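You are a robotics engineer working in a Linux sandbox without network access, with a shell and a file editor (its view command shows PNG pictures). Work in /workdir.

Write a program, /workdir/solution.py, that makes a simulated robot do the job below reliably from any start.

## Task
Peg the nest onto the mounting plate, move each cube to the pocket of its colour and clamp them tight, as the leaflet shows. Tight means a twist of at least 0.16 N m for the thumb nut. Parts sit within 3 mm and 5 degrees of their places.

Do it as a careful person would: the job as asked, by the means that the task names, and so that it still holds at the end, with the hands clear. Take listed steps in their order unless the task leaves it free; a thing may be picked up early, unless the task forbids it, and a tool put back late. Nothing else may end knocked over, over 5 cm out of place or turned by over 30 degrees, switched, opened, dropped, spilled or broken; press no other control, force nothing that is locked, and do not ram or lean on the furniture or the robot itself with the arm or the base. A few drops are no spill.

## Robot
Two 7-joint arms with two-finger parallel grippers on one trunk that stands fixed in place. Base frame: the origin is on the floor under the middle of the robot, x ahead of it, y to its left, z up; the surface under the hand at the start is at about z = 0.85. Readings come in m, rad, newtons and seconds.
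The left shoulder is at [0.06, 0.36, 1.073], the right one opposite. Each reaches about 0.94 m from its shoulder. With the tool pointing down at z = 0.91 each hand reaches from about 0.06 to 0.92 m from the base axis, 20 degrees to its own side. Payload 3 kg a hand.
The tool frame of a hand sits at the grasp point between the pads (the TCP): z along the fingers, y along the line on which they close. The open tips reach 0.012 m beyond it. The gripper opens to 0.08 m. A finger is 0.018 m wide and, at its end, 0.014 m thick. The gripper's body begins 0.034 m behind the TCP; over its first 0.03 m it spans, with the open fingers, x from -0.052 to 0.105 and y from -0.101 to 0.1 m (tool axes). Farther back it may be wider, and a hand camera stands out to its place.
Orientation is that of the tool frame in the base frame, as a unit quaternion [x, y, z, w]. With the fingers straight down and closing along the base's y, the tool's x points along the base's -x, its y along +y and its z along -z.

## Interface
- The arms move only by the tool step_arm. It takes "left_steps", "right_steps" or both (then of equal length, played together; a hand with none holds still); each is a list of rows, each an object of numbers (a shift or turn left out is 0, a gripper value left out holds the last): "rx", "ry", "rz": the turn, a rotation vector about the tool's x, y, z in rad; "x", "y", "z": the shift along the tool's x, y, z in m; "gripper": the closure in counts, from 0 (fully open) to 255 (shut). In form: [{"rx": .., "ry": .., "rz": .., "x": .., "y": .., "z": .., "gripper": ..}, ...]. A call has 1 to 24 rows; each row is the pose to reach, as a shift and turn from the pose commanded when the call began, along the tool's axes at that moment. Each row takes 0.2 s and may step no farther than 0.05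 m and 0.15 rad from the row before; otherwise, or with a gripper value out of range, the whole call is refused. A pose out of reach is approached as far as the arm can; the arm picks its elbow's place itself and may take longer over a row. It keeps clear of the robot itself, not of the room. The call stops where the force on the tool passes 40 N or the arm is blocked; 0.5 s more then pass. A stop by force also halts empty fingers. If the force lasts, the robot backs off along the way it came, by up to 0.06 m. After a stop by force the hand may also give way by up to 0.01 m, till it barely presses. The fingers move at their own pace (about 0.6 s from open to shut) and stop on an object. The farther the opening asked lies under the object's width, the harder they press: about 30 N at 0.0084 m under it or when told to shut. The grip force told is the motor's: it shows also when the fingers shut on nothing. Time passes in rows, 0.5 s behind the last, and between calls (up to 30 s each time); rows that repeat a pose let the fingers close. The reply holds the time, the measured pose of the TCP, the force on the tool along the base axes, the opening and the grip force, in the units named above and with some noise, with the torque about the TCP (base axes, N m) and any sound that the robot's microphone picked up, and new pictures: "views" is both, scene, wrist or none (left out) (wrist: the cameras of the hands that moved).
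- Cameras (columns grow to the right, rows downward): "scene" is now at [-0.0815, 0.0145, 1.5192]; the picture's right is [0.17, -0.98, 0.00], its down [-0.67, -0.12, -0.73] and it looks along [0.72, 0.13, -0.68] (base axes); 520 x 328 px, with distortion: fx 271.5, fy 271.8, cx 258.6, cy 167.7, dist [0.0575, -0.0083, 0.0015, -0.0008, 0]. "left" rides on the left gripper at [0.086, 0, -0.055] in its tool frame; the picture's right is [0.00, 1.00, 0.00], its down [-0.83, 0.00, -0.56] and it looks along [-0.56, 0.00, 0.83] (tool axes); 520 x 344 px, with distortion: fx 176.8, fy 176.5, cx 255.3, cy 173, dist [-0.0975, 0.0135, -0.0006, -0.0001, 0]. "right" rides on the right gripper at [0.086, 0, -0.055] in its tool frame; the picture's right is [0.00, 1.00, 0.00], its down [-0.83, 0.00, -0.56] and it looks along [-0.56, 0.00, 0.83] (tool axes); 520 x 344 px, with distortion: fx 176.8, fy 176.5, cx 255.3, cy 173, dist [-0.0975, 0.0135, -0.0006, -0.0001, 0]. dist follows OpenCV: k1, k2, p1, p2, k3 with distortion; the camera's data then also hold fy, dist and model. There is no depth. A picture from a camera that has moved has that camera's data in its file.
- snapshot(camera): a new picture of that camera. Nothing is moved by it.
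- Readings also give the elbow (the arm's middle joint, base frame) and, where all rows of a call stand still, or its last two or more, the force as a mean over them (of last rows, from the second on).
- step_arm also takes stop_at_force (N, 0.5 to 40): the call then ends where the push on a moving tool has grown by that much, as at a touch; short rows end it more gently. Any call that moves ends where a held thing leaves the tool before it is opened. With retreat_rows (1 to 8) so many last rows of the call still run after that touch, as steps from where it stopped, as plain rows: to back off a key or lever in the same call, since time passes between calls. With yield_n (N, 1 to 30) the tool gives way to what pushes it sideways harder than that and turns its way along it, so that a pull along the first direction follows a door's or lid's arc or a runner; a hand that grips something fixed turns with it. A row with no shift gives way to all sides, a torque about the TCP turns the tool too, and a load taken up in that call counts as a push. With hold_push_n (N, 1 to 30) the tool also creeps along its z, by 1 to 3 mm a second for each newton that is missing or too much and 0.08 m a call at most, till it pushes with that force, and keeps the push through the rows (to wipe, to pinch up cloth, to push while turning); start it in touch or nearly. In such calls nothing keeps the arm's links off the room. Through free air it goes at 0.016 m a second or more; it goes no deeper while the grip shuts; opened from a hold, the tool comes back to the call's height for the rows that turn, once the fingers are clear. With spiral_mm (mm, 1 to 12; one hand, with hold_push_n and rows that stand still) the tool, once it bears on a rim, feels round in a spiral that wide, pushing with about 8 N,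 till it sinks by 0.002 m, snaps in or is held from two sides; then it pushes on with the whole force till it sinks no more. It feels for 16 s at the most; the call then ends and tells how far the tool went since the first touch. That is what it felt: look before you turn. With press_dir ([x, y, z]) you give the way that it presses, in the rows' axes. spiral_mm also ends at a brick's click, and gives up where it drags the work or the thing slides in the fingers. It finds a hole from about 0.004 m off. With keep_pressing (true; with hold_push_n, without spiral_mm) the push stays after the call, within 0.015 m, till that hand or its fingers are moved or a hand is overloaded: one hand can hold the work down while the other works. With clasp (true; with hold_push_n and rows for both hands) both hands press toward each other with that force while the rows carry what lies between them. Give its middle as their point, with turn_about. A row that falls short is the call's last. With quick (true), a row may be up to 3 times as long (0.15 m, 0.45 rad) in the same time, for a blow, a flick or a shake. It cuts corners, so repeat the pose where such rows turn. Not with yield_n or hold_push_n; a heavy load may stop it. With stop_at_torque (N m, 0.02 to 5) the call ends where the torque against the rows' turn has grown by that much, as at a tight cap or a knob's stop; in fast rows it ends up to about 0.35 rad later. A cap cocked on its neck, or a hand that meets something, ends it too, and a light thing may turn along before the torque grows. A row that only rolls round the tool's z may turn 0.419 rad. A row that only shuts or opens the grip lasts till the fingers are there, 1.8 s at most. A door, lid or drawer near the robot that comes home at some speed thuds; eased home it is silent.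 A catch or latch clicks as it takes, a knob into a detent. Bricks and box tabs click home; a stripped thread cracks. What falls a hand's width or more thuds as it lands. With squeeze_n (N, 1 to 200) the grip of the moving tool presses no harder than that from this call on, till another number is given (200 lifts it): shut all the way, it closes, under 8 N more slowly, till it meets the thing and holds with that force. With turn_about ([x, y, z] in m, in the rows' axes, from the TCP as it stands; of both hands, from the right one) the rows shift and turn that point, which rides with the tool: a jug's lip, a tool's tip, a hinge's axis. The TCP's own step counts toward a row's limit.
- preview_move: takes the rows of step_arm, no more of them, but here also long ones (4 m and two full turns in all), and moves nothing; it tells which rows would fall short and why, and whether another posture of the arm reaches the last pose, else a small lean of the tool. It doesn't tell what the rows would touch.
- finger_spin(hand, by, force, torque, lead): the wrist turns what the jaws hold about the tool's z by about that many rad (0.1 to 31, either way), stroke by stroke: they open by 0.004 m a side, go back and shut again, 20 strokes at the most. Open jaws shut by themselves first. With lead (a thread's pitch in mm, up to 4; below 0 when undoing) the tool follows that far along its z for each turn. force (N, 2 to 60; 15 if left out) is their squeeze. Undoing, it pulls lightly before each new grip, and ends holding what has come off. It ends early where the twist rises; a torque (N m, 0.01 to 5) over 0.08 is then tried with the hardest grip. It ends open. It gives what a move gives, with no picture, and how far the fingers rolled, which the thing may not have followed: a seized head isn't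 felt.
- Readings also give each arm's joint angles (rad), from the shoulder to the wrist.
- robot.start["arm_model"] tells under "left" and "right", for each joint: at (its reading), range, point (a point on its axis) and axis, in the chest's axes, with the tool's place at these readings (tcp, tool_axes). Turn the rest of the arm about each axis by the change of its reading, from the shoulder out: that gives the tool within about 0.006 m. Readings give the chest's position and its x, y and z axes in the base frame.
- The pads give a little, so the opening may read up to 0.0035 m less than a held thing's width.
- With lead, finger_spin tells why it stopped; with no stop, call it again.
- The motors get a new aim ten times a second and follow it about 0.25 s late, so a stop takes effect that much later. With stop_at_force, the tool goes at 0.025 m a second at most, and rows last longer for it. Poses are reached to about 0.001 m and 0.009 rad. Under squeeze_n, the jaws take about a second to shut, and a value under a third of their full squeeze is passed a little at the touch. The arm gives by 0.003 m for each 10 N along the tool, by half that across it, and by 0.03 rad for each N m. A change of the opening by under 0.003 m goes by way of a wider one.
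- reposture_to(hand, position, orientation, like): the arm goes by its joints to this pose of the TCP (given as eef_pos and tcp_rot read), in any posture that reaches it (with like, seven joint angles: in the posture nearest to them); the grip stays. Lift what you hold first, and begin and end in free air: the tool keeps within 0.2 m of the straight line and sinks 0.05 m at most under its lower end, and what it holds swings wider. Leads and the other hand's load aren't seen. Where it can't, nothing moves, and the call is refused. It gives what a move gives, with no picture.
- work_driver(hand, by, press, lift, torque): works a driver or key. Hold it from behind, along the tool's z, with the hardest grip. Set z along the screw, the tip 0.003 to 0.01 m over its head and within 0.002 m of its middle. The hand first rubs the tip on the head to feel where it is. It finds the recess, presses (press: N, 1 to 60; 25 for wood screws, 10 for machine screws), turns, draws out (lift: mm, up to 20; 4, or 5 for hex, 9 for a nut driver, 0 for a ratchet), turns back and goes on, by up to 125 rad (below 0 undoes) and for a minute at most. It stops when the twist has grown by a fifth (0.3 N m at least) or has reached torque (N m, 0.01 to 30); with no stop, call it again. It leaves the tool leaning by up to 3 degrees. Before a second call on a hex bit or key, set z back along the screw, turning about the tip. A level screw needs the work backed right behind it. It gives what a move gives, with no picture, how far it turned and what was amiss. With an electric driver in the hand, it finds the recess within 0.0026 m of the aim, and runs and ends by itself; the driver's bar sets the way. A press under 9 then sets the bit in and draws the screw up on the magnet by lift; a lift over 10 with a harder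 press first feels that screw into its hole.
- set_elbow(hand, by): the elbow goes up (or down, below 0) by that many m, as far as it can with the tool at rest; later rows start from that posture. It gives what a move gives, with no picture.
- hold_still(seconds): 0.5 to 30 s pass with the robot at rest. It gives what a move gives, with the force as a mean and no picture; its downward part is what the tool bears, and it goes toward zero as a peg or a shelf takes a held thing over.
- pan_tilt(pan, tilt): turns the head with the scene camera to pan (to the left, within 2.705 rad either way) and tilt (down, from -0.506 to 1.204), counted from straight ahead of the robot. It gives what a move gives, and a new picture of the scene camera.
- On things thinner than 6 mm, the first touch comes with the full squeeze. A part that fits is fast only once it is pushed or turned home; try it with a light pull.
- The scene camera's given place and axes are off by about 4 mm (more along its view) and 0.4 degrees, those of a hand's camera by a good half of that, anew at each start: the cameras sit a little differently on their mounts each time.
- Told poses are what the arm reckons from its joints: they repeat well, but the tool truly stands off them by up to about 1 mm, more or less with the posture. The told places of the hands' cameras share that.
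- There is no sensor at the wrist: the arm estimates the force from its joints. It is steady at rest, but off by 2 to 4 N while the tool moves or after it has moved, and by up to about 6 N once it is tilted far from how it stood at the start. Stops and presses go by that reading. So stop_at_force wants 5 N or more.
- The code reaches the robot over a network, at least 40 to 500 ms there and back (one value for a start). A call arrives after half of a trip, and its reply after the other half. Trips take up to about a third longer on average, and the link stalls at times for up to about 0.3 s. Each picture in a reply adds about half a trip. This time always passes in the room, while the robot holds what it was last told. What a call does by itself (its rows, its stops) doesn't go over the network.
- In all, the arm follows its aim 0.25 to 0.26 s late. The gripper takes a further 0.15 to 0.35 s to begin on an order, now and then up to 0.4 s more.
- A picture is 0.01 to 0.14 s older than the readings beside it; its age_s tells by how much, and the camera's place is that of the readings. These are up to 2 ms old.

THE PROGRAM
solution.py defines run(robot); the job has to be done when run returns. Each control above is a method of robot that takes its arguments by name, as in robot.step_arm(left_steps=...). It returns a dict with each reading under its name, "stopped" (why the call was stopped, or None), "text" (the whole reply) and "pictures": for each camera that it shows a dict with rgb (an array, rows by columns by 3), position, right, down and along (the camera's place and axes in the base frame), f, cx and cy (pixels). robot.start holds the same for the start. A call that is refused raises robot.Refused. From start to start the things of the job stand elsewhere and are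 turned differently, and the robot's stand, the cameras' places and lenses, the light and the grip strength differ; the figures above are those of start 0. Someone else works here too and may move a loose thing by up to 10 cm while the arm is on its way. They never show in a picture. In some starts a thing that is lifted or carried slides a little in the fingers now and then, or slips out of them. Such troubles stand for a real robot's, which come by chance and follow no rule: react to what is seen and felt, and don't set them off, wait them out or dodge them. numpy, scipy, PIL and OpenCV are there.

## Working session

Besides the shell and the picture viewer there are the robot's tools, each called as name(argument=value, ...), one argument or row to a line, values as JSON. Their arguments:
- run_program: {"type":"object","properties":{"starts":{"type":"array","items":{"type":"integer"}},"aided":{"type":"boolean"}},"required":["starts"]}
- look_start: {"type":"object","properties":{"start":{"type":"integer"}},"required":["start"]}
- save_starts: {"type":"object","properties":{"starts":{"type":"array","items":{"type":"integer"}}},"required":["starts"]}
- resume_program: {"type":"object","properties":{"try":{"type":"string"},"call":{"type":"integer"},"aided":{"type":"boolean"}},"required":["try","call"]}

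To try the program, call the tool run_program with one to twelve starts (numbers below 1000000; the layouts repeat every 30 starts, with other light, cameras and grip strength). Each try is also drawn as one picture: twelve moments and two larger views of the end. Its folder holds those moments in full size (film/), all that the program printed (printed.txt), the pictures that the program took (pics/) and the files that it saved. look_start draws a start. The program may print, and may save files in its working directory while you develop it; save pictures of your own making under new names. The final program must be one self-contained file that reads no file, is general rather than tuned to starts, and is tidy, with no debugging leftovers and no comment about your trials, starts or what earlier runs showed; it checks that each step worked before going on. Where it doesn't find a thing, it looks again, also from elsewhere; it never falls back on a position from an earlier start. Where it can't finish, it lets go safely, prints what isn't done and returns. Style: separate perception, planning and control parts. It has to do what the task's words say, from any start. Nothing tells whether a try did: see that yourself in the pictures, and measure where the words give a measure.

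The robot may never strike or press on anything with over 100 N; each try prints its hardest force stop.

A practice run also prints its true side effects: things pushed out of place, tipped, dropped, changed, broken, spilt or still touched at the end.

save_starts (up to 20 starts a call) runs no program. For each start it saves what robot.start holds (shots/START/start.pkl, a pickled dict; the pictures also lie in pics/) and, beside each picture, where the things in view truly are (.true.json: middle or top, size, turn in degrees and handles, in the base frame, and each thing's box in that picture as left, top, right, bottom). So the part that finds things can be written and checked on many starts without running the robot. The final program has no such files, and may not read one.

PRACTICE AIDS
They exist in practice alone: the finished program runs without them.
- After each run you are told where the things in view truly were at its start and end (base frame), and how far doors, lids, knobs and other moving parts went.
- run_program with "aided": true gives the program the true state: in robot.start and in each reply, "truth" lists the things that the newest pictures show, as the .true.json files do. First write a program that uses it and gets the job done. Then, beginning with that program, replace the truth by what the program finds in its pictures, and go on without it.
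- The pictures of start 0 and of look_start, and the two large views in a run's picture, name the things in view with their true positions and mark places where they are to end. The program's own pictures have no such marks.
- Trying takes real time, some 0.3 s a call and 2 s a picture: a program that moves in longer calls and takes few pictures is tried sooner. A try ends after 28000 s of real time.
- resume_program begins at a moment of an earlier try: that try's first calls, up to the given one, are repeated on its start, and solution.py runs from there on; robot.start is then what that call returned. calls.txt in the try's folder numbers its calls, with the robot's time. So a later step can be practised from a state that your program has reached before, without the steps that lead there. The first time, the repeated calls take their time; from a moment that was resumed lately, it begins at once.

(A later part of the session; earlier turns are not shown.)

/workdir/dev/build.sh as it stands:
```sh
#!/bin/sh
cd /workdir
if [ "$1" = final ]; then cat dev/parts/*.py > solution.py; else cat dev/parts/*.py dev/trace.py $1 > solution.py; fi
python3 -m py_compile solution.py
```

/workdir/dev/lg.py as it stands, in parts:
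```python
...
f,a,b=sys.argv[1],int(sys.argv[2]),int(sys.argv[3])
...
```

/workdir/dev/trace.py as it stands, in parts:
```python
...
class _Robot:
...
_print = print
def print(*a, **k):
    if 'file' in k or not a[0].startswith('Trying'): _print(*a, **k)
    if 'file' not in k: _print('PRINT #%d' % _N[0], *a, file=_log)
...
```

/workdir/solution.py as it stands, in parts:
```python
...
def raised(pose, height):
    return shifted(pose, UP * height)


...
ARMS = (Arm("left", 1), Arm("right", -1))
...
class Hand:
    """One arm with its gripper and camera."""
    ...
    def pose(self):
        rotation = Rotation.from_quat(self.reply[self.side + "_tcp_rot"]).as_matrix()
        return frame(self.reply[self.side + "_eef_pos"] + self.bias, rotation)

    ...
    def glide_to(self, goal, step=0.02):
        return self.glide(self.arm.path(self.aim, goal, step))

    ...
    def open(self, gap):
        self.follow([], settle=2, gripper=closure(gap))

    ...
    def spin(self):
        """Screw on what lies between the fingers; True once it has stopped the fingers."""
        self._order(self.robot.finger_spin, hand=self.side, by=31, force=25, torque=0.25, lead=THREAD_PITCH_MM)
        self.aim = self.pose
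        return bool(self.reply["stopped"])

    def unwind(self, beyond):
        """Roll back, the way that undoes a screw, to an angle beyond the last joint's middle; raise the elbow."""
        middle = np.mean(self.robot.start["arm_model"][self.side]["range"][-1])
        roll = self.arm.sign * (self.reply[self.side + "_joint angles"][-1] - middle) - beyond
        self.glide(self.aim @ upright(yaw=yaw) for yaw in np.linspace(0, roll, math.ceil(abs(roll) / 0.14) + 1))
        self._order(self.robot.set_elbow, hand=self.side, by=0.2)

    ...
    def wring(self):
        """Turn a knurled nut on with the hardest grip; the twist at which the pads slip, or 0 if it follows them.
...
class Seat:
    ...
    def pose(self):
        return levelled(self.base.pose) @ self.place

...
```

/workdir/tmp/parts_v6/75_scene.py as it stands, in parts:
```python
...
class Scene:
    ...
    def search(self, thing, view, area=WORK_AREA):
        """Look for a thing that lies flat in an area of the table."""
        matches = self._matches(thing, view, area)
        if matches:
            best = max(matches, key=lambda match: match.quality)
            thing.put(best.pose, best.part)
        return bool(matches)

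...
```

```bash
cd /workdir; cat dev/parts/60_plan.py; cat dev/mkresume.py dev/x_res.py dev/lg.py dev/ed.py
```

```text
# --------------------------------------------------------------------------
# Planning
# --------------------------------------------------------------------------

TOOL_DOWN = frame(rotation=np.diag([-1.0, 1.0, -1.0]))
VIEW_CENTRE = 0.072             # how far beyond the TCP a hand camera's axis meets the tool's
MEETING = (0.54, 0.0, 1.14)     # where a part is passed from hand to hand
HAND_CAMERA = np.array([0.086, 0.0, -0.055])
WRIST_BACK, WRIST_ASIDE, WRIST_REACH, ROLL_RANGE = 0.207, 0.088, 0.714, math.radians(153)
TRAVEL_ROOM, GRASP_ROOM, POST_HEIGHT, MOST_FITTING_LEAN = 0.018, 0.0015, 1.15, 0.2
LOW_THINGS = box(3.0, 3.0, (TABLE_Z - 0.1, TABLE_Z + 0.04))     # where a thing may have been moved to unseen


def backed_off(tool, distance):
    return tool @ frame((0, 0, -distance))


def straight(start, goal, step, swing=0.0):
    """Poses along a straight line, which swing about the vertical and lean by the rest of the turn."""
    lean = turn_vector(turn(-UP * swing) @ goal[:3, :3] @ start[:3, :3].T)
    shift = goal[:3, 3] - start[:3, 3]
    count = math.ceil(max(np.linalg.norm(shift) / step, (abs(swing) + np.linalg.norm(lean)) / 0.14, 1))
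    return [frame(start[:3, 3] + shift * t, turn(UP * swing * t) @ turn(lean * t) @ start[:3, :3])
            for t in np.arange(1, count + 1) / count]


def clearance(solids, obstacles):
    """The least gap between two sets of solids along their separating axes; below 0 they overlap."""
    if not obstacles:
        return np.inf
    a, b = (np.array([s.pose for s in group]) for group in (solids, obstacles))
    half_a, half_b = (np.array([s.half for s in group]) for group in (solids, obstacles))
    axes_a, axes_b = np.broadcast_arrays(a[:, None, :3, :3].swapaxes(2, 3), b[None, :, :3, :3].swapaxes(2, 3))
    crossed = np.cross(axes_a[:, :, :, None], axes_b[:, :, None]).reshape(len(a), len(b), 9, 3)
    axes = unit(np.concatenate([axes_a, axes_b, crossed], axis=2))
    apart = np.abs(axes @ (b[None, :, :3, 3] - a[:, None, :3, 3])[..., None])
    for own, half, group, shape in ((axes_a, half_a, solids, (-1, 1, 1, 1)), (axes_b, half_b, obstacles, (-1, 1, 1))):
        spans = np.abs(axes @ own.swapaxes(2, 3)) * half.reshape(shape[:-1] + (3,))
        flat = np.where(np.reshape([s.round for s in group], shape),
                        np.hypot(spans[..., :1], spans[..., 1:2]), spans[..., :1] + spans[..., 1:2])
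        apart -= flat + spans[..., 2:]
    return float(np.where(np.linalg.norm(axes, axis=3) > 0.5, apart[..., 0], -1).max(2).min())


@dataclass(frozen=True)
class Arm:
    """What an arm reaches and the room that it takes."""
    side: str
    sign: int

    @property
    def shoulder(self):
        return np.array([0.06, 0.36 * self.sign, 1.073])

    def post(self, x, aside):
        """The tool pointing down, high over the table on this arm's own side."""
        return upright(x, aside * self.sign, POST_HEIGHT) @ TOOL_DOWN

    def meeting(self, giving):
        """The poses by which this hand comes to face the other, crosswise to it: upright, tipped, and there."""
        ready = self.post(MEETING[0], 0.24) @ upright(yaw=0 if giving else self.sign * -QUARTER)
        there = frame(MEETING, turn((-self.sign * QUARTER, 0, 0)) @ ready[:3, :3])
        return ready, backed_off(there, 0.1), there

    def _wrist(self, tool):
        """The way from the shoulder to the wrist, and from there out to the tool's axis."""
        axis = tool[:3, 2]
        offset = tool[:3, 3] - WRIST_BACK * axis - self.shoulder
        outward = unit(offset - axis * (offset @ axis))
        return offset - WRIST_ASIDE * outward, outward

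    def slack(self, tool):
        return WRIST_REACH - np.linalg.norm(self._wrist(tool)[0])

    def azimuth(self, pose):
        x, y, _ = pose[:3, 3] - self.shoulder
        return math.atan2(y, x)

    def roll(self, tool):
        """The last joint's angle from the middle of its range."""
        outward = self._wrist(tool)[1]
        return wrap(math.atan2(-outward @ tool[:3, 1], -outward @ tool[:3, 0]) + self.sign * QUARTER / 2)

    def reaches(self, *tools):
        return all(self.slack(tool) > 0 and abs(self.roll(tool)) < ROLL_RANGE for tool in tools)

    def drawn_in(self, tool):
        """The pose, moved level toward the shoulder by as much as it is out of reach."""
        return shifted(tool, 1.1 * min(self.slack(tool), 0) * unit(self._wrist(tool)[0] * (1, 1, 0)))

    def solids(self, tool, gap):
        """The fingers, the hand and the forearm; in line with the tool, the forearm may roll any way."""
        offset = self._wrist(tool)[0]
        along, across = unit(offset), unit(np.cross(offset, tool[:3, 2]))
        wrist = frame(self.shoulder + offset, np.column_stack([along, across, np.cross(along, across)]))
        rolled = [ROLLED_FOREARM] if tool[:3, 2] @ along > 0.6 else []
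        return placed(finger_solids(gap) + HAND_BODY + rolled, tool) + [FOREARM.moved(wrist)]

    def path(self, start, goal, step=0.04):
        """Poses along a straight line, turning the way round that the last joint allows."""
        swing = self.roll(goal) + self.azimuth(goal) - self.roll(start) - self.azimuth(start)
        return straight(start, goal, step, swing)


ARMS = (Arm("left", 1), Arm("right", -1))


def route(arm, start, goal, gap, load, things, walls):
    """Poses up, back, across, out and down, no higher and no farther back than the hand and its load need.

    The load's solids are given in the tool's frame.  Things are passed over, walls are passed in front of.
    """
    def clear(tools, obstacles, room):
        return all(clearance(arm.solids(tool, gap) + placed(load, tool), obstacles) > room for tool in tools)

    def leg(a, b, step):
        return [] if np.array_equal(a, b) else [arm.drawn_in(tool) for tool in arm.path(a, b, step)]

    narrowest = min(0.005, *(clearance(arm.solids(end, gap) + placed(load, end), walls) for end in (start, goal)))
    heights = np.arange(min(start[2, 3], goal[2, 3]), 1.3, 0.012)
    for height, retreat in sorted(itertools.product(heights, (0, 0.04, 0.08, 0.14)), key=sum):
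        front = max(start[0, 3], goal[0, 3]) - retreat
        tops = [raised(end, max(height - end[2, 3], 0)) for end in (start, goal)]
        a, b = (shifted(top, (min(front - top[0, 3], 0), 0, 0)) for top in tops)
        if clear(tops, things + [LOW_THINGS], TRAVEL_ROOM) and clear(map(arm.drawn_in, (a, b)), walls, TRAVEL_ROOM):
            up, back, across = leg(start, tops[0], 0.025), leg(tops[0], a, 0.02), leg(a, b, 0.03)
            out, down = leg(b, tops[1], 0.02), leg(tops[1], goal, 0.025)
            if (clear(across, walls, TRAVEL_ROOM) and clear(up + back + out + down, walls, narrowest - 0.002)
                    and clear(back + across + out, things + [LOW_THINGS], TRAVEL_ROOM)):
                return up + back + across + out + down
    return None


def viewpoint(arm, target, yaw, distance, obstacles, pitch=0.0):
    """A free pose from which the hand camera sees a point, leaning back as far as the reach needs."""
    sight = unit(np.array([0, 0, VIEW_CENTRE]) - HAND_CAMERA)
    spot = frame(target)
    heading = upright(yaw=arm.azimuth(spot))
    for lean, farther in itertools.product(np.arange(0, 1.0, 0.1), (0, 0.03, 0.06, 0.1)):
        tool = (spot @ heading @ frame(rotation=turn((0, -lean, 0)) @ turn(UP * yaw)) @ TOOL_DOWN
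                @ frame(rotation=turn((0, pitch, 0))) @ frame(-HAND_CAMERA - sight * (distance + farther)))
        if arm.reaches(tool) and clearance(arm.solids(tool, FULL_GAP), obstacles) > TRAVEL_ROOM:
            return tool
    return None


def lookouts(arms, spot, distance, obstacles):
    """Arms and poses from which to see a spot from several sides, the easiest first."""
    found = [(arm, viewpoint(arm, spot[:3, 3], yaw, distance, obstacles + [TABLE]))
             for arm in arms for yaw in np.arange(-2.4, 2.5, 0.8)]
    return sorted(((arm, tool) for arm, tool in found if tool is not None),
                  key=lambda item: strain(*item) + 2 * tilt_of(item[1] @ TOOL_DOWN))


def second_looks(view, spot, obstacles, count=3):
    """A few lookouts that see a spot along lines well apart from a view's and from each other's."""
    sights, chosen = [unit(spot[:3, 3] - view.eye)], []
    for arm, tool in lookouts(ARMS, spot, 0.23, obstacles):
        sight = unit(spot[:3, 3] - transform(tool, HAND_CAMERA))
        if len(chosen) < count and max(sight @ other for other in sights) < math.cos(0.5):
            sights.append(sight)
            chosen.append((arm, tool))
    return chosen


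@dataclass(frozen=True)
class Stretch:
    """How a grasp departs from the plain one, to get at a part that is far off or hemmed in."""
    lean: float = 0.0       # of the tool about the line on which the pads close
    inset: float = 0.0      # of the TCP from the part's axis, toward the hand
    skew: float = 0.0       # of the pads from square; in shutting they turn the part
    level: bool = False     # whether a tilted part is taken as if it lay flat


@dataclass(frozen=True)
class Grip:
    """How a part is taken: the TCP on its axis, the pads on faces that lie `width` apart."""
    width: float
    heights: tuple      # of the TCP over the part's origin, the best first
    yaws: np.ndarray
    openings: tuple     # the widest first
    most_inset: float = 0.0
    most_skew: float = 0.0
    topple: float = 0.0     # the lean with which the part is set down, so that it falls over
    spare: "Grip" = None    # for where this one finds no room

    def stretches(self, tilted):
        """The stretches that this grip bears, the mildest first."""
        blends = itertools.product((0, 0.25, 0.4, 0.52, 0.64, 0.75, 0.87, 1.0), (0, 0.5, 1), (0, -0.5, 0.5, -1, 1))
        ranked = sorted(blends, key=lambda blend: blend[0] + 0.6 * blend[1] ** 2 + 0.8 * blend[2] ** 2)
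        return dict.fromkeys(Stretch(lean, inset * self.most_inset * (lean > 0), skew * self.most_skew, level)
                             for lean, inset, skew in ranked for level in (False, tilted))


ALL_ROUND, NUT_OPENINGS = np.linspace(0, 2 * math.pi, 32, False), (0.056, 0.044, 0.036)
BY_ITS_FACES = Grip(NUT_HEIGHT, (0.017, 0.02, 0.026), QUARTER * np.array([1, 3]), NUT_OPENINGS, most_skew=1.0)
BY_ITS_BOSS = Grip(BOSS_WIDTH, (0.024,), ALL_ROUND, NUT_OPENINGS)
GRIPS = {
    NEST: Grip(POST_WIDTH, (0.065,), QUARTER * (np.arange(4) + 0.5), (0.05, 0.03)),
    CLAMP: Grip(HUB_WIDTH, (0.0225, 0.025), QUARTER * np.arange(4), (0.06, 0.044)),
    NUT: Grip(NUT_WIDTH, (0.016, 0.019, 0.0215, 0.024), ALL_ROUND, NUT_OPENINGS),
    UPTURNED_NUT: Grip(NUT_WIDTH, (0.0142, 0.0165), ALL_ROUND, NUT_OPENINGS, spare=BY_ITS_BOSS),
    NUT_ON_RIM: Grip(NUT_WIDTH, (0.017, 0.02), QUARTER * np.array([0, 2]), NUT_OPENINGS,
                     most_skew=0.3, topple=-0.7, spare=BY_ITS_FACES),
    **{part: Grip(CUBE_SIZE, (0.046,), QUARTER * np.arange(4), (FULL_GAP, 0.068, 0.056), 0.021, 0.4)
       for part in CUBES.values()},
}


@dataclass(frozen=True)
class Grasp:
    arm: Arm
    grip: Grip
    hold: np.ndarray    # the tool in the frame of the part as it lies
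    held: np.ndarray    # the part in the tool's frame once the fingers are shut
    opening: float
    cost: float


def grasps(arm, part, pose, obstacles, grip=None, stretch=Stretch()):
    """The ways in which an arm can take a part."""
    grip, below = grip or GRIPS[part], [TABLE] + placed(part.hull, pose)
    waist = upright(z=grip.heights[0] - TIP_REACH / 2)
    squared = (levelled(pose @ waist) @ inverse(waist) if stretch.level else pose) @ upright(yaw=stretch.skew)
    for yaw, side in itertools.product(grip.yaws, (-1, 1) if stretch.lean else (0,)):
        options, leaning = [], frame((-side * stretch.inset, 0, 0), turn((0, side * stretch.lean, 0)))
        for (rank, height), opening in itertools.product(enumerate(grip.heights), grip.openings):
            tool = squared @ upright(z=height, yaw=yaw) @ TOOL_DOWN @ leaning
            stations = [tool, backed_off(tool, 0.025), backed_off(tool, VIEW_CENTRE), raised(tool, 0.03)]
            if arm.reaches(*stations) and clearance(arm.solids(tool, opening), below) > GRASP_ROOM:
                room = min(clearance(arm.solids(station, opening), obstacles) for station in stations)
                if min(room, clearance(placed(jaw_sweep(opening, grip.width), tool), obstacles)) > GRASP_ROOM:
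                    cost = 0.01 / min(room, (opening - grip.width) / 2, 0.015) + 0.5 * rank + strain(arm, tool)
                    held = frame(rotation=turn((0, grip.topple, 0))) @ inverse(tool) @ squared
                    options.append(Grasp(arm, grip, inverse(pose) @ tool, held, opening, cost))
        if options:
            yield min(options, key=lambda grasp: grasp.cost)


def strain(arm, tool):
    """How unwelcome a pose is: the last joint far from its middle, the arm stretched or across the body."""
    across = ramp(-arm.sign * arm.azimuth(tool), 0.5, 1.0)
    return float(0.15 * arm.roll(tool) ** 2 + ramp(arm.slack(tool), 0.05, 0) + across)


def alike(part, pose):
    """The poses in which a part is as good as in this one."""
    return [pose @ upright(yaw=yaw) for yaw in np.arange(0, 2 * math.pi - 1e-6, part.period)]


def landings(arm, part, hold, goals, height, obstacles, least_room=0.0):
    """The goals at which an arm can set a held part down from a height, each with its cost."""
    gap = GRIPS[part].width + 0.006
    for goal in goals:
        tool = goal @ hold
        if arm.reaches(tool, raised(tool, height)) and clearance(arm.solids(tool, gap), [TABLE]) > -GRASP_ROOM:
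            room = min(clearance(arm.solids(raised(tool, up), gap), obstacles) for up in (0, 0.02, height))
            if room > least_room:
                yield strain(arm, tool) + 0.004 / (np.clip(room, 0, 0.01) + 0.004), goal


def best_landing(arm, part, hold, goals, height, obstacles):
    """The best goal for a part that is in the fingers already and may just brush by; None if there is none."""
    options = landings(arm, part, hold, goals, height, obstacles, -0.002)
    return min(options, key=lambda landing: landing[0], default=(None, None))[1]


def resting_place(arm, part, pose, hold, spots, obstacles):
    """The first of some spots on which an arm can set a part down, as a pose of the part."""
    for spot in spots:
        yaw = yaw_of(pose) + arm.azimuth(spot) - arm.azimuth(pose)
        goals = [spot @ upright(yaw=yaw + extra) for extra in (0, 0.4, -0.4)]
        for _, goal in landings(arm, part, hold, goals, 0.04, obstacles, 0.01):
            if arm.slack(goal @ hold) > 0.02:
                return goal
    return None


def plan_fitting(arms, part, pose, seat, height, obstacles):
    """The best grasp with which a part goes straight to its seat; None if there is none."""
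    options = [replace(grasp, cost=grasp.cost + cost)
               for arm in arms for grasp in grasps(arm, part, pose, obstacles)
               for cost, _ in landings(arm, part, grasp.hold, alike(part, seat), height, obstacles)]
    return min(options, key=lambda grasp: grasp.cost, default=None)


def plan_relay(arms, part, pose, spots, obstacles):
    """The mildest grasp with which a part goes to one of some spots; None if there is none."""
    grips = filter(None, (GRIPS[part], GRIPS[part].spare))
    ways = [(grip, stretch) for grip in grips for stretch in grip.stretches(tilt_of(pose) > 0.05)]
    for rank, way in enumerate(ways):
        options = [grasp for arm in arms for grasp in grasps(arm, part, pose, obstacles, *way)]
        for grasp in sorted(options, key=lambda grasp: grasp.cost):
            if resting_place(grasp.arm, part, pose, inverse(grasp.held), spots, obstacles) is not None:
                return replace(grasp, cost=grasp.cost + 10 + 0.2 * rank)
    return None


def free_spots(part, pose, plate, seat, obstacles):
    """Roomy places on the table from which an arm gets a part to its seat, the nearest first."""
    x, y, _ = plate[:3, 3]
    grid = plane_grid(((x - 0.24, x + 0.16), (y - 0.42, y + 0.5)), 0.03, SEARCHES[part].rest)
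    arms = [arm for arm in ARMS if arm.slack(raised(seat, 0.12) @ TOOL_DOWN) > 0.005]
    radius = max(np.linalg.norm(solid.half[:2]) for solid in part.hull)
    room = [cylinder(2 * radius + 0.07, (-0.01, 0.1), "other")]
    spots = [upright(*point) for point in grid.reshape(-1, 3)]
    spots = [spot for spot in spots if any(arm.slack(raised(spot, 0.1) @ TOOL_DOWN) > 0.05 for arm in arms)
             and flat_distance(spot, pose) > 0.05 and clearance(placed(room, spot), obstacles) > 0]
    return sorted(spots, key=lambda spot: flat_distance(spot, pose))


"""usage: mkresume.py RUN CALL : writes dev/x_res.py, which restores the job's state at that call."""
import sys,re,pickle,glob,math,os
import numpy as np
run,call=sys.argv[1],int(sys.argv[2])
prior=sys.argv[3] if len(sys.argv)>3 else run     # the run that holds the calibration
d='/workdir/runs/'+run
cal=[];n=0;seated=[]
for l in open('/workdir/runs/'+prior+'/log.txt'):
    m=re.match(r"#(\d+) ",l)
    if m: n=int(m.group(1))
    if l.startswith('   calib'):
        cal.append(([float(x) for x in re.search(r'\[(.*?)\]',l).group(1).split()],[float(x) for x in re.search(r'\((\S+) (\S+) (\S+) y(\S+)',l).groups()]))
truth={}
for f in sorted(glob.glob(d+'/[0-9]*.pkl')):
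    if int(os.path.basename(f)[:3])>call: break
    ts=pickle.load(open(f,'rb'))['truth']
    for name in {t['name'] for t in ts}:
        same=[t for t in ts if t['name']==name and 'yaw' in t]
        if name=='blue cube' and len(same)<2: continue
        if same: truth[name]=[(t['centre'],t['yaw']) for t in same]
open('/workdir/dev/x_res.py','w').write(f'''
_CAL={cal!r}
_TR={truth!r}
_init=Job.__init__
def _init2(self,robot):
    _init(self,robot); s=self.scene
    s.plate.put(upright(*_CAL[0][1][:3],math.radians(_CAL[0][1][3])))
    for arm,(c,p) in zip(reversed(ARMS),_CAL):
        self.hands[arm].adjust(np.array(c),s.plate.pose[:3,3]-p[:3])
    for t in [s.tray]+s.parts:
        name=[k for k,v in _NAMES.items() if v is t.part][0]
        if _TR.get(name):
            c,yaw=_TR[name].pop()
            mid={{NEST:0.0425,CLAMP:0.01,NUT:0.008,TRAY:0.007}}.get(t.part,0.025)
            t.put(upright(c[0],c[1],c[2]-mid,math.radians(yaw+90)))
    for seat in s.seats:
        if not s.fill(seat): break
    L('RESUME',[seat.thing is not None for seat in s.seats])
Job.__init__=_init2
Job.survey=lambda self: True
Job.calibrate=lambda self,arm: True
''')

_CAL=[([0.0008, 0.0011, -0.0026, -0.0002, 0.0064, 0.0015], [0.6646, -0.1027, 0.865, -0.0]), ([0.001, 0.0025, 0.0006, -0.0021, -0.0016, 0.0021], [0.6639, -0.1009, 0.865, -0.4])]
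_TR={'white cube': [([0.484, -0.129, 0.875], -175.0)], 'nest kit tray': [([0.71, 0.21, 0.857], -90.0)], 'blue cube': [([0.545, 0.108, 0.875], -161.0), ([0.486, -0.014, 0.875], 101.0)], 'red cube': [([0.544, -0.282, 0.875], -11.0)], 'cube nest': [([0.665, -0.102, 0.907], -90.0)], 'cross clamp': [([0.664, -0.312, 0.86], -64.0)], 'cube fixture leaflet': [([0.97, -0.01, 0.983], -90.0)], 'thumb nut': [([0.644, -0.055, 0.884], -103.0)]}
_init=Job.__init__
def _init2(self,robot):
    _init(self,robot); s=self.scene
    s.plate.put(upright(*_CAL[0][1][:3],math.radians(_CAL[0][1][3])))
    for arm,(c,p) in zip(reversed(ARMS),_CAL):
        self.hands[arm].adjust(np.array(c),s.plate.pose[:3,3]-p[:3])
    for t in [s.tray]+s.parts:
        name=[k for k,v in _NAMES.items() if v is t.part][0]
        if _TR.get(name):
            c,yaw=_TR[name].pop()
            mid={NEST:0.0425,CLAMP:0.01,NUT:0.008,TRAY:0.007}.get(t.part,0.025)
            t.put(upright(c[0],c[1],c[2]-mid,math.radians(yaw+90)))
    for seat in s.seats:
        if not s.fill(seat): break
    L('RESUME',[seat.thing is not None for seat in s.seats])
Job.__init__=_init2
Job.survey=lambda self: True
Job.calibrate=lambda self,arm: True
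import sys,re
# usage: lg.py rundir from to : compact log between call numbers
f,a,b=sys.argv[1],int(sys.argv[2]),int(sys.argv[3])
n=0;run=[];out=[]
def flush():
    global run
    if len(run)>3:
        best=max(run,key=lambda l:float(re.search(r' q (\S+)/',l).group(1)))
        out.append(run[0]); out.append(f'   ...{len(run)} fits, best:'+best[6:])
    else: out.extend(run)
    run=[]
cur=''
for l in open(f'runs/{f}/log.txt'):
    l=l.rstrip()
    m=re.match(r'#(\d+) (\S+) (.*)',l)
    if m: n=int(m.group(1))
    if not a<=n<=b: continue
    if l.startswith('   fit'):
        l=re.sub(r'\s+',' ',l); l='   '+l.strip().replace('truetilt','tt')
        if run and run[-1].split('(')[0]!=l.split('(')[0]: flush()
        run.append(l); continue
    flush()
    if m:
        s=m.group(3); r=re.search(r'(\d+) rows',s); g=re.search(r' g(\d+)',s)
        out.append(f"#{n} {m.group(2)[:4]} {'L' if 'left' in s else 'R'}"+(f" {r.group(1)}r" if r else '')+(f" g{g.group(1)}" if g else '')+(' feel' if 'stop_at' in s else '')+(' spiral' if 'spiral' in s else '')+(' REFUSED'+s.split('REFUSED')[1] if 'REFUSED' in s else ''))
    elif l.startswith('      t'):
        l=re.sub(r'\s+',' ',l); l=re.sub(r' T \[\S+ \S+ (\S+)\]',r' Tz \1',l).replace(',','')
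        l=re.sub(r'stops so far: \d+ the hardest at \d+ N( \|)?','',l).replace('the force on the tool changed by as much as was asked','TOUCH')
        out[-1]+=l[:170]
    elif l.startswith('         off'): pass
    else: out.append(l[:200])
flush()
print('\n'.join(out))
def sub(f,a,b,n=1):
    f='/workdir/dev/parts/'+[x for x in __import__('os').listdir('/workdir/dev/parts') if x.startswith(f)][0]
    s=open(f).read(); assert s.count(a)>=1,(f,a)
    assert n==0 or s.count(a)==1,('many',f,a)
    open(f,'w').write(s.replace(a,b))
```

```bash
cd /workdir; cp solution.py tmp/final_v6.py; cat > dev/x_spin.py <<'E'

def run(robot):
    R=_Robot(robot)
    hand=Hand(R,ARMS[0])
    def show(tag):
        r=R.snapshot(camera='left')
        ts={t['name']:(t['centre'],t.get('yaw')) for t in r['truth'] if t['name'] in('cross clamp','thumb nut','cube nest')}
        _print(tag,'tcp',hand.pose[:3,3].round(4),'gap',hand.gap,'F',hand.reply['left_force'],ts,flush=True)
    show('start')
    for k in range(4):
        done=hand.spin(); _print('   ',hand.reply['stopped'],[l for l in hand.reply['text'].split('\n') if 'roll' in l]); show('spin%d'%k)
        if done: break
    hand.open(0.056); show('open')
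    hand.unwind(0.7); show('unwound')
    _print(hand.wring()); show('wrung')
    hand.open(0.056); hand.glide_to(raised(hand.aim,0.07)); show('up')
E
sh dev/build.sh dev/x_spin.py
```

```text
(no output)
```

resume_program(
  try="039_start211",
  call=164,
  aided=true,
)

```text
start 211: the program ran to its end; ended at 670 s after 48 calls; force stops 0; side effects: none; picture: runs/040_start211/film.png
truly, at the start (base frame, m): cube nest middle [0.65, 0.217, 0.906], turned -162.0 degrees; blue cube middle [0.725, -0.27, 0.875], turned -178.0 degrees; white cube middle [0.84, -0.264, 0.875], turned -107.0 degrees; red cube middle [0.681, -0.135, 0.875], turned -66.0 degrees; blue cube middle [0.885, -0.375, 0.875], turned -41.0 degrees; cross clamp middle [0.675, 0.415, 0.864], turned -48.0 degrees; thumb nut middle [0.534, 0.542, 0.858], turned 146.0 degrees; nest kit tray middle [0.66, 0.361, 0.857], turned -90.0 degrees; cube fixture leaflet middle [0.92, 0.14, 0.983], turned -90.0 degrees
truly, at the end (base frame, m): cube nest middle [0.615, 0.048, 0.907], turned -90.0 degrees; blue cube middle [0.65, 0.083, 0.896], turned 180.0 degrees; white cube middle [0.579, 0.013, 0.896], turned -90.0 degrees; red cube middle [0.649, 0.012, 0.896], turned 0.0 degrees; blue cube middle [0.579, 0.084, 0.896], turned 0.0 degrees; cross clamp middle [0.615, 0.048, 0.931], turned -49.0 degrees; thumb nut middle [0.615, 0.048, 0.949], turned 124.0 degrees; cube fixture leaflet middle [0.92, 0.14, 0.983], turned -90.0 degrees; nest kit tray middle [0.66, 0.361, 0.857], turned -90.0 degrees
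truly, parts that move: feeder power switch turns from -12 (shut) to 12 (open) degrees: -12 at the start, -12 to -12 on the way, -12 at the end; hopper lid turns from 0 (shut) to 110 (open) degrees: -0 at the start, -0 to -0 on the way, -0 at the end
start tcp [0.6133 0.0479 0.9648] gap 0.0564 F [0.4, 0.1, 1.3] {'cube nest': ([0.614, 0.049, 0.907], -90.0), 'cross clamp': ([0.615, 0.049, 0.931], -45.0), 'thumb nut': ([0.614, 0.049, 0.957], 124.0)}
    None ['fingers rolled: 18.675']
spin0 tcp [0.6143 0.0489 0.9594] gap 0.0425 F [-0.1, -1.0, 0.0] {'cube nest': ([0.614, 0.049, 0.907], -90.0), 'cross clamp': ([0.615, 0.049, 0.931], -45.0), 'thumb nut': ([0.614, 0.049, 0.953], 135.0)}
    None ['fingers rolled: 15.708']
spin1 tcp [0.6149 0.0484 0.9543] gap 0.0432 F [-0.7, -0.2, 1.6] {'cube nest': ([0.615, 0.049, 0.907], -90.0), 'cross clamp': ([0.614, 0.049, 0.931], -45.0), 'thumb nut': ([0.615, 0.049, 0.95], -41.0)}
    the twist at the wrist rose to the torque asked for ['fingers rolled: 3.264']
spin2 tcp [0.6149 0.0489 0.9543] gap 0.0425 F [-0.1, -0.5, 0.7] {'cube nest': ([0.615, 0.048, 0.907], -90.0), 'cross clamp': ([0.615, 0.048, 0.931], -48.0), 'thumb nut': ([0.615, 0.048, 0.949], 128.0)}
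open tcp [0.6149 0.0489 0.9543] gap 0.0554 F [0.5, -0.6, 0.4] {'cube nest': ([0.615, 0.048, 0.907], -90.0), 'cross clamp': ([0.615, 0.048, 0.931], -48.0), 'thumb nut': ([0.615, 0.048, 0.949], 128.0)}
unwound tcp [0.6153 0.0495 0.9544] gap 0.0554 F [0.1, -0.9, 1.5] {'cube nest': ([0.615, 0.048, 0.907], -90.0), 'cross clamp': ([0.615, 0.048, 0.931], -48.0), 'thumb nut': ([0.615, 0.048, 0.949], 128.0)}
0.5258333333333334
wrung tcp [0.6152 0.0486 0.9543] gap 0.0269 F [0.7, -1.1, 1.6] {'cube nest': ([0.615, 0.048, 0.907], -91.0), 'cross clamp': ([0.615, 0.048, 0.931], -49.0), 'thumb nut': ([0.615, 0.048, 0.949], 124.0)}
up tcp [0.6151 0.0484 1.0241] gap 0.0558 F [-0.2, -1.0, 1.3] {'cube nest': ([0.615, 0.048, 0.907], -90.0), 'cross clamp': ([0.615, 0.048, 0.931], -49.0), 'thumb nut': ([0.615, 0.048, 0.949], 124.0)}
```

```bash
cd /workdir; for d in runs/028_* runs/03[0-8]_*; do [ -f $d/log.txt ] && grep -q "clamped tight" $d/printed.txt && python3 - $d <<'E'
import sys,re
L=open(sys.argv[1]+'/log.txt').read().split('\n')
out=[];last=None
for i,l in enumerate(L):
    if l.startswith('      t'):
        z=float(re.search(r'\[(.*?)\]',l).group(1).split()[2])
        if 'finger_spin' in L[i-1]:
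            if not out or not inspin: out.append('| %.4f'%last)
            inspin=True
            out.append('%.4f(%s)'%(z,re.search(r'rolled: (\S+)',l).group(1)[:4]))
        else: inspin=False
        last=z
print(sys.argv[1][5:],' '.join(out))
E
done; python3 dev/lg.py 040_start211 1 16
```

```text
028_start102 | 0.9635 0.9609(17.6) 0.9578(15.8) 0.9573(4.46)
028_start105 | 0.9647 0.9614(19.1) 0.9590(15.5) 0.9586(2.74) | 0.9578 0.9578(0.29) | 0.9569 0.9571(0.31)
028_start106 | 0.9653 0.9612(18.1) 0.9587(15.7) 0.9577(4.46)
028_start107 | 0.9638 0.9599(17.8) 0.9578(15.8) 0.9573(3.66)
028_start110 | 0.9636 0.9598(19.0) 0.9578(15.5) 0.9565(3.64) | 0.9568 0.9569(0.03)
028_start112 | 0.9650 0.9620(17.8) 0.9589(15.7) 0.9584(3.82)
028_start114 | 0.9646 0.9614(18.6) 0.9592(15.7) 0.9589(2.61)
028_start116 | 0.9648 0.9610(19.1) 0.9588(15.5) 0.9585(3.45)
028_start117 | 0.9650 0.9604(17.6) 0.9571(15.8) 0.9561(4.46)
028_start93 | 0.9639 0.9600(17.8) 0.9569(15.7) 0.9568(4.46)
028_start95 | 0.9652 0.9624(19.1) 0.9594(15.7) 0.9589(3.21)
030_start120 | 0.9641 0.9596(18.5) 0.9552(15.7) 0.9540(4.01)
030_start122 | 0.9646 0.9613(19.1) 0.9595(15.5) 0.9586(2.74)
030_start128 | 0.9648 0.9619(18.6) 0.9600(15.7) 0.9596(3.22)
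030_start131 | 0.9651 0.9609(17.8) 0.9574(15.7) 0.9564(4.46)
030_start138 | 0.9659 0.9616(17.9) 0.9583(15.8) 0.9577(3.89)
030_start141 | 0.9657 0.9619(17.6) 0.9591(15.7) 0.9579(4.46)
030_start145 | 0.9632 0.9593(18.5) 0.9571(15.7) 0.9576(3.56)
032_start120 | 0.9644 0.9609(19.1) 0.9584(15.7) 0.9576(2.61)
032_start131 | 0.9640 0.9605(18.3) 0.9589(15.7) 0.9578(4.25)
032_start138 | 0.9649 0.9618(18.6) 0.9587(15.5) 0.9579(3.89)
032_start145 | 0.9639 0.9601(18.5) 0.9578(15.7) 0.9571(3.21)
032_start149 | 0.9646 0.9612(19.1) 0.9588(15.7) 0.9588(3.15)
032_start152 | 0.9643 0.9614(19.0) 0.9588(15.7) 0.9583(3.21)
032_start157 | 0.9648 0.9611(17.6) 0.9578(15.8) 0.9565(4.34)
033_start166 | 0.9701 0.9679(18.1) 0.9650(15.8) 0.9643(3.21)
033_start177 | 0.9701 0.9664(18.1) 0.9627(15.8) 0.9617(3.21)
033_start183 | 0.9699 0.9660(18.6) 0.9628(15.7) 0.9619(3.21)
036_start129 | 0.9647 0.9613(19.3) 0.9588(15.5) 0.9590(2.61)
036_start133 | 0.9645 0.9618(19.1) 0.9597(15.7) 0.9593(2.72)
036_start154 | 0.9642 0.9618(19.3) 0.9602(15.5) 0.9603(2.74)
036_start172 | 0.9648 0.9603(17.6) 0.9566(15.8) 0.9552(6.96)
036_start188 | 0.9644 0.9607(18.8) 0.9588(15.7) 0.9590(2.72)
038_start172 | 0.9651 0.9623(18.8) 0.9594(15.5) 0.9596(3.89)
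#1 snap L
#2 fing L t499.9 [0.6143 0.0489 0.9594] F [-0.1 -1.0 0.0] Tz -0.06 gap 0.0425 0.2 fingers rolled: 18.675 | strokes: 7
#3 snap L
#4 fing L t566.1 [0.6149 0.0484 0.9543] F [-0.7 -0.2 1.6] Tz -0.12 gap 0.0432 0.1 fingers rolled: 15.708 | strokes: 6
#5 snap L
#6 fing L t622.5 [0.6149 0.0489 0.9543] F [-0.1 -0.5 0.7] Tz -0.17 gap 0.0425 0.1 fingers rolled: 3.264 | strokes: 6 | stopped: the twist at the wrist rose to the torque asked for
#7 snap L
#8 step L 3r g77 t624.8 [0.6149 0.0489 0.9543] F [0.5 -0.6 0.4] Tz -0.13 gap 0.0554 0.1
#9 snap L
#10 step L 10r t628.2 [0.6153 0.0496 0.9544] F [0.2 -0.8 1.2] Tz -0.06 gap 0.0554 0.0
#11 set_ L t629.3 [0.6153 0.0495 0.9544] F [0.1 -0.9 1.5] Tz -0.05 gap 0.0554 0.0
#12 snap L
#13 step L 1r t630.9 [0.6153 0.0496 0.9544] F [1.2 -0.8 1.0] Tz -0.14 gap 0.0554 0.0
#14 step L 1r t632.0 [0.6153 0.0496 0.9544] F [1.8 -1.4 0.7] Tz -0.12 gap 0.0554 0.1
#15 step L 1r t633.0 [0.6152 0.0494 0.9545] F [1.4 -0.6 0.7] Tz -0.11 gap 0.0554 0.1
#16 step L 1r t634.0 [0.6152 0.0493 0.9546] F [0.5 -0.2 1.1] Tz -0.05 gap 0.0554 0.0
```

```bash
cd /workdir; sed -i 's/        done=hand.spin();/        hand.tip_to(raised(hand.aim,0.941+0.0205-hand.aim[2,3])); done=hand.spin();/' dev/x_spin.py; sh dev/build.sh dev/x_spin.py; python3 dev/lg.py 030_start145 300 345 | cut -c1-190 | head -90
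```

```text
#300 step R 13r feel t756.0 [ 0.6646 -0.0013 0.9632] F [0.0 0.9 1.1] Tz -0.1 gap 0.0562 0.2
#301 fing R t823.5 [ 0.6643 -0.002 0.9593] F [-0.2 0.7 0.3] Tz 0.02 gap 0.0424 0.1 fingers rolled: 18.5 | strokes: 7
#302 fing R t888.0 [ 0.6646 -0.0014 0.9571] F [0.2 0.2 0.1] Tz 0.06 gap 0.0424 0.1 fingers rolled: 15.708 | strokes: 6
#303 fing R t924.9 [ 0.6644 -0.0014 0.9576] F [-0.4 0.3 -0.1] Tz 0.11 gap 0.0424 0.0 fingers rolled: 3.56 | strokes: 4 | stopped: the twist at the wrist rose to the torque asked for
#304 step R 13r t928.3 [ 0.6642 -0.0009 0.9576] F [-0.7 0.2 -0.1] Tz -0.05 gap 0.0424 0.0
#305 step R 1r t929.3 [ 0.6642 -0.0009 0.9575] F [-0.1 0.7 0.5] Tz -0.04 gap 0.0424 0.0
#306 step R 1r t930.3 [ 0.6643 -0.0012 0.9576] F [0.2 -0.3 -1.0] Tz 0.04 gap 0.0424 0.0
#307 step R 1r t931.2 [ 0.6642 -0.0011 0.9575] F [-0.1 0.9 -1.2] Tz 0.17 gap 0.0424 0.1
#308 step R 1r t932.3 [ 0.6642 -0.0011 0.9575] F [-0.9 -0.8 0.8] Tz 0.09 gap 0.0424 0.1
#309 step R 1r t933.3 [ 0.6643 -0.0012 0.9576] F [-0.4 -0.5 -0.1] Tz 0.0 gap 0.0424 0.1
#310 step R 1r t934.3 [ 0.6643 -0.0012 0.9577] F [-0.6 -0.2 1.0] Tz -0.02 gap 0.0424 0.1
#311 step R 1r g255 t936.2 [ 0.6642 -0.0013 0.9576] F [0.6 0.4 0.9] Tz -0.03 gap 0.0268 41.7
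#312 step R 1r t937.3 [ 0.6641 -0.0014 0.9576] F [0.1 0.3 0.1] Tz 0.4 gap 0.0268 41.8
#313 step R 1r t938.3 [ 0.6641 -0.0014 0.9576] F [-0.1 0.3 0.6] Tz 0.29 gap 0.0268 41.5
#314 step R 1r t939.3 [ 0.6642 -0.0016 0.9578] F [0.1 -0.5 -0.5] Tz 0.62 gap 0.027 41.8
#315 step R 1r t940.3 [ 0.6642 -0.0014 0.9578] F [0.0 1.9 0.3] Tz 0.53 gap 0.0272 42.3
#316 step R 1r t941.3 [ 0.6642 -0.0015 0.9578] F [0.0 1.0 0.1] Tz 0.41 gap 0.0272 42.1
#317 step R 1r t942.3 [ 0.6642 -0.0016 0.9578] F [0.6 0.1 0.5] Tz 0.27 gap 0.0272 42.0
#318 step R 1r t943.3 [ 0.6643 -0.0016 0.9578] F [-0.1 0.3 -1.1] Tz 0.27 gap 0.027 41.4
#319 step R 1r t944.3 [ 0.6643 -0.0016 0.9578] F [-0.3 0.4 -0.7] Tz 0.02 gap 0.0264 40.2
#320 step R 1r t945.3 [ 0.6642 -0.0019 0.9578] F [-0.7 0.6 -0.1] Tz 0.02 gap 0.0262 39.4
#321 step R 1r t946.4 [ 0.6642 -0.0019 0.9578] F [-0.4 0.4 0.6] Tz 0.38 gap 0.026 39.4
#322 step R 1r t947.5 [ 0.6642 -0.0019 0.9578] F [-0.4 1.1 -1.2] Tz 0.51 gap 0.0262 39.7
#323 step R 1r t948.5 [ 0.6642 -0.0018 0.9578] F [-0.5 0.5 0.5] Tz 0.47 gap 0.0266 40.5
#324 step R 1r t949.4 [ 0.6642 -0.0018 0.9578] F [0.0 0.4 0.3] Tz 0.55 gap 0.027 41.6
#325 step R 1r t950.4 [ 0.6641 -0.0019 0.9579] F [-0.5 0.9 -0.4] Tz 0.26 gap 0.0272 41.8
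#326 step R 1r t951.4 [ 0.6641 -0.0018 0.9579] F [-1.7 0.7 0.4] Tz 0.32 gap 0.0272 42.0
#327 step R 1r t952.4 [ 0.6641 -0.0018 0.9579] F [1.0 0.6 -0.5] Tz 0.19 gap 0.0272 42.2
#328 step R 1r t953.4 [ 0.6642 -0.0017 0.9579] F [-0.4 0.3 -0.2] Tz 0.0 gap 0.027 42.2
#329 step R 1r t954.4 [ 0.6641 -0.0018 0.9579] F [-0.3 1.2 -0.3] Tz -0.08 gap 0.0268 41.1
#330 step R 1r t955.4 [ 0.664 -0.0019 0.9579] F [1.0 0.6 0.6] Tz -0.08 gap 0.0262 39.4
#331 step R 1r t956.6 [ 0.664 -0.0019 0.9579] F [0.0 1.2 1.2] Tz 0.11 gap 0.0262 39.0
#332 step R 1r t957.6 [ 0.664 -0.0018 0.9579] F [1.0 0.2 0.5] Tz 0.43 gap 0.0262 38.9
#333 step R 1r t958.6 [ 0.6641 -0.0018 0.9579] F [-0.5 1.1 0.8] Tz 0.48 gap 0.0264 40.3
#334 step R 1r t959.6 [ 0.6641 -0.0017 0.9579] F [0.0 -0.3 0.5] Tz 0.34 gap 0.0268 42.0
#335 step R 3r g77 t961.2 [ 0.6642 -0.0019 0.9581] F [0.8 -0.3 0.6] Tz -0.11 gap 0.0559 0.0
#336 step R 7r t963.4 [ 0.6648 -0.0014 1.0294] F [-0.1 1.4 0.1] Tz 0.04 gap 0.0559 0.0
#337 step R 14r g77 t967.0 [ 0.6786 -0.0232 1.0513] F [0.1 1.3 0.6] Tz 0.07 gap 0.0559 0.1
#338 snap R
#339 step R 10r g77 t970.2 [ 0.6652 -0.0002 1.0291] F [-0.1 0.8 1.2] Tz 0.06 gap 0.0559 0.1
#340 snap R
   fit thumb nut (0.6645 -0.0022 0.9405 y67.9 t3.3) d [-0.5 -1.3 -0.3] q 0.72/0.97 n230 any multi v2 err [-0.5 -0.6 -0.5] dyaw -8.6 tt 0
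   fit thumb nut (0.6646 -0.0021 0.9405 y67.9 t3.3) d [0.1 0.1 0. ] q 0.73/0.97 n126 inplace v1 err [-0.4 -0.5 -0.5] dyaw -8.6 tt 0
PRINT #340 The nut bears a twist of 0.51 N m and stands -0.3 mm over the clamp.
#341 step L 4r t972.5 [0.4496 0.4808 1.1497] F [-0.4 0.6 0.2] Tz 0.03 gap 0.0562 0.1
#342 step R 21r t977.5 [ 0.449 -0.4803 1.1492] F [0.3 0.7 0.0] Tz -0.13 gap 0.0559 0.1
PRINT #342 The fixture is built and clamped tight.
```

resume_program(
  try="039_start211",
  call=164,
  aided=true,
)

```text
start 211: the program ran to its end; ended at 661 s after 46 calls; force stops 0; side effects: none; picture: runs/041_start211/film.png
truly, at the start (base frame, m): cube nest middle [0.65, 0.217, 0.906], turned -162.0 degrees; blue cube middle [0.725, -0.27, 0.875], turned -178.0 degrees; white cube middle [0.84, -0.264, 0.875], turned -107.0 degrees; red cube middle [0.681, -0.135, 0.875], turned -66.0 degrees; blue cube middle [0.885, -0.375, 0.875], turned -41.0 degrees; cross clamp middle [0.675, 0.415, 0.864], turned -48.0 degrees; thumb nut middle [0.534, 0.542, 0.858], turned 146.0 degrees; nest kit tray middle [0.66, 0.361, 0.857], turned -90.0 degrees; cube fixture leaflet middle [0.92, 0.14, 0.983], turned -90.0 degrees
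truly, at the end (base frame, m): cube nest middle [0.615, 0.048, 0.907], turned -90.0 degrees; blue cube middle [0.65, 0.083, 0.896], turned 179.0 degrees; white cube middle [0.579, 0.014, 0.896], turned -91.0 degrees; red cube middle [0.649, 0.013, 0.896], turned 0.0 degrees; blue cube middle [0.58, 0.084, 0.896], turned -1.0 degrees; cross clamp middle [0.614, 0.049, 0.931], turned -46.0 degrees; thumb nut middle [0.615, 0.048, 0.949], turned -69.0 degrees; cube fixture leaflet middle [0.92, 0.14, 0.983], turned -90.0 degrees; nest kit tray middle [0.66, 0.361, 0.857], turned -90.0 degrees
start tcp [0.6133 0.0479 0.9648] gap 0.0564 F [0.4, 0.1, 1.3] {'cube nest': ([0.614, 0.049, 0.907], -90.0), 'cross clamp': ([0.615, 0.049, 0.931], -45.0), 'thumb nut': ([0.614, 0.049, 0.957], 124.0)}
    None ['fingers rolled: 18.675']
spin0 tcp [0.6147 0.0489 0.9539] gap 0.0425 F [0.1, 0.4, 0.7] {'cube nest': ([0.614, 0.049, 0.907], -90.0), 'cross clamp': ([0.614, 0.049, 0.931], -45.0), 'thumb nut': ([0.614, 0.049, 0.953], 135.0)}
    None ['fingers rolled: 15.708']
spin1 tcp [0.6149 0.0477 0.9571] gap 0.0425 F [1.5, -1.6, 0.4] {'cube nest': ([0.614, 0.049, 0.907], -90.0), 'cross clamp': ([0.614, 0.049, 0.931], -45.0), 'thumb nut': ([0.614, 0.049, 0.95], -34.0)}
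    the twist at the wrist rose to the torque asked for ['fingers rolled: 6.353']
spin2 tcp [0.6149 0.0497 0.9599] gap 0.0415 F [-0.1, 1.6, 0.5] {'cube nest': ([0.615, 0.049, 0.907], -90.0), 'cross clamp': ([0.614, 0.049, 0.931], -46.0), 'thumb nut': ([0.615, 0.049, 0.949], -60.0)}
open tcp [0.6149 0.0497 0.9599] gap 0.0554 F [-0.2, 1.7, 0.7] {'cube nest': ([0.615, 0.049, 0.907], -90.0), 'cross clamp': ([0.614, 0.049, 0.931], -46.0), 'thumb nut': ([0.615, 0.049, 0.949], -60.0)}
unwound tcp [0.6152 0.0495 0.96  ] gap 0.0554 F [1.2, -0.9, 0.3] {'cube nest': ([0.615, 0.049, 0.907], -90.0), 'cross clamp': ([0.614, 0.049, 0.931], -46.0), 'thumb nut': ([0.615, 0.049, 0.949], -60.0)}
0.5608333333333333
wrung tcp [0.6155 0.0496 0.96  ] gap 0.0272 F [0.1, 0.2, 0.2] {'cube nest': ([0.615, 0.048, 0.907], -90.0), 'cross clamp': ([0.614, 0.049, 0.931], -46.0), 'thumb nut': ([0.615, 0.048, 0.949], -69.0)}
up tcp [0.6148 0.0495 1.03  ] gap 0.0561 F [-0.1, -1.2, 1.9] {'cube nest': ([0.615, 0.048, 0.907], -90.0), 'cross clamp': ([0.614, 0.049, 0.931], -46.0), 'thumb nut': ([0.615, 0.048, 0.949], -69.0)}
```

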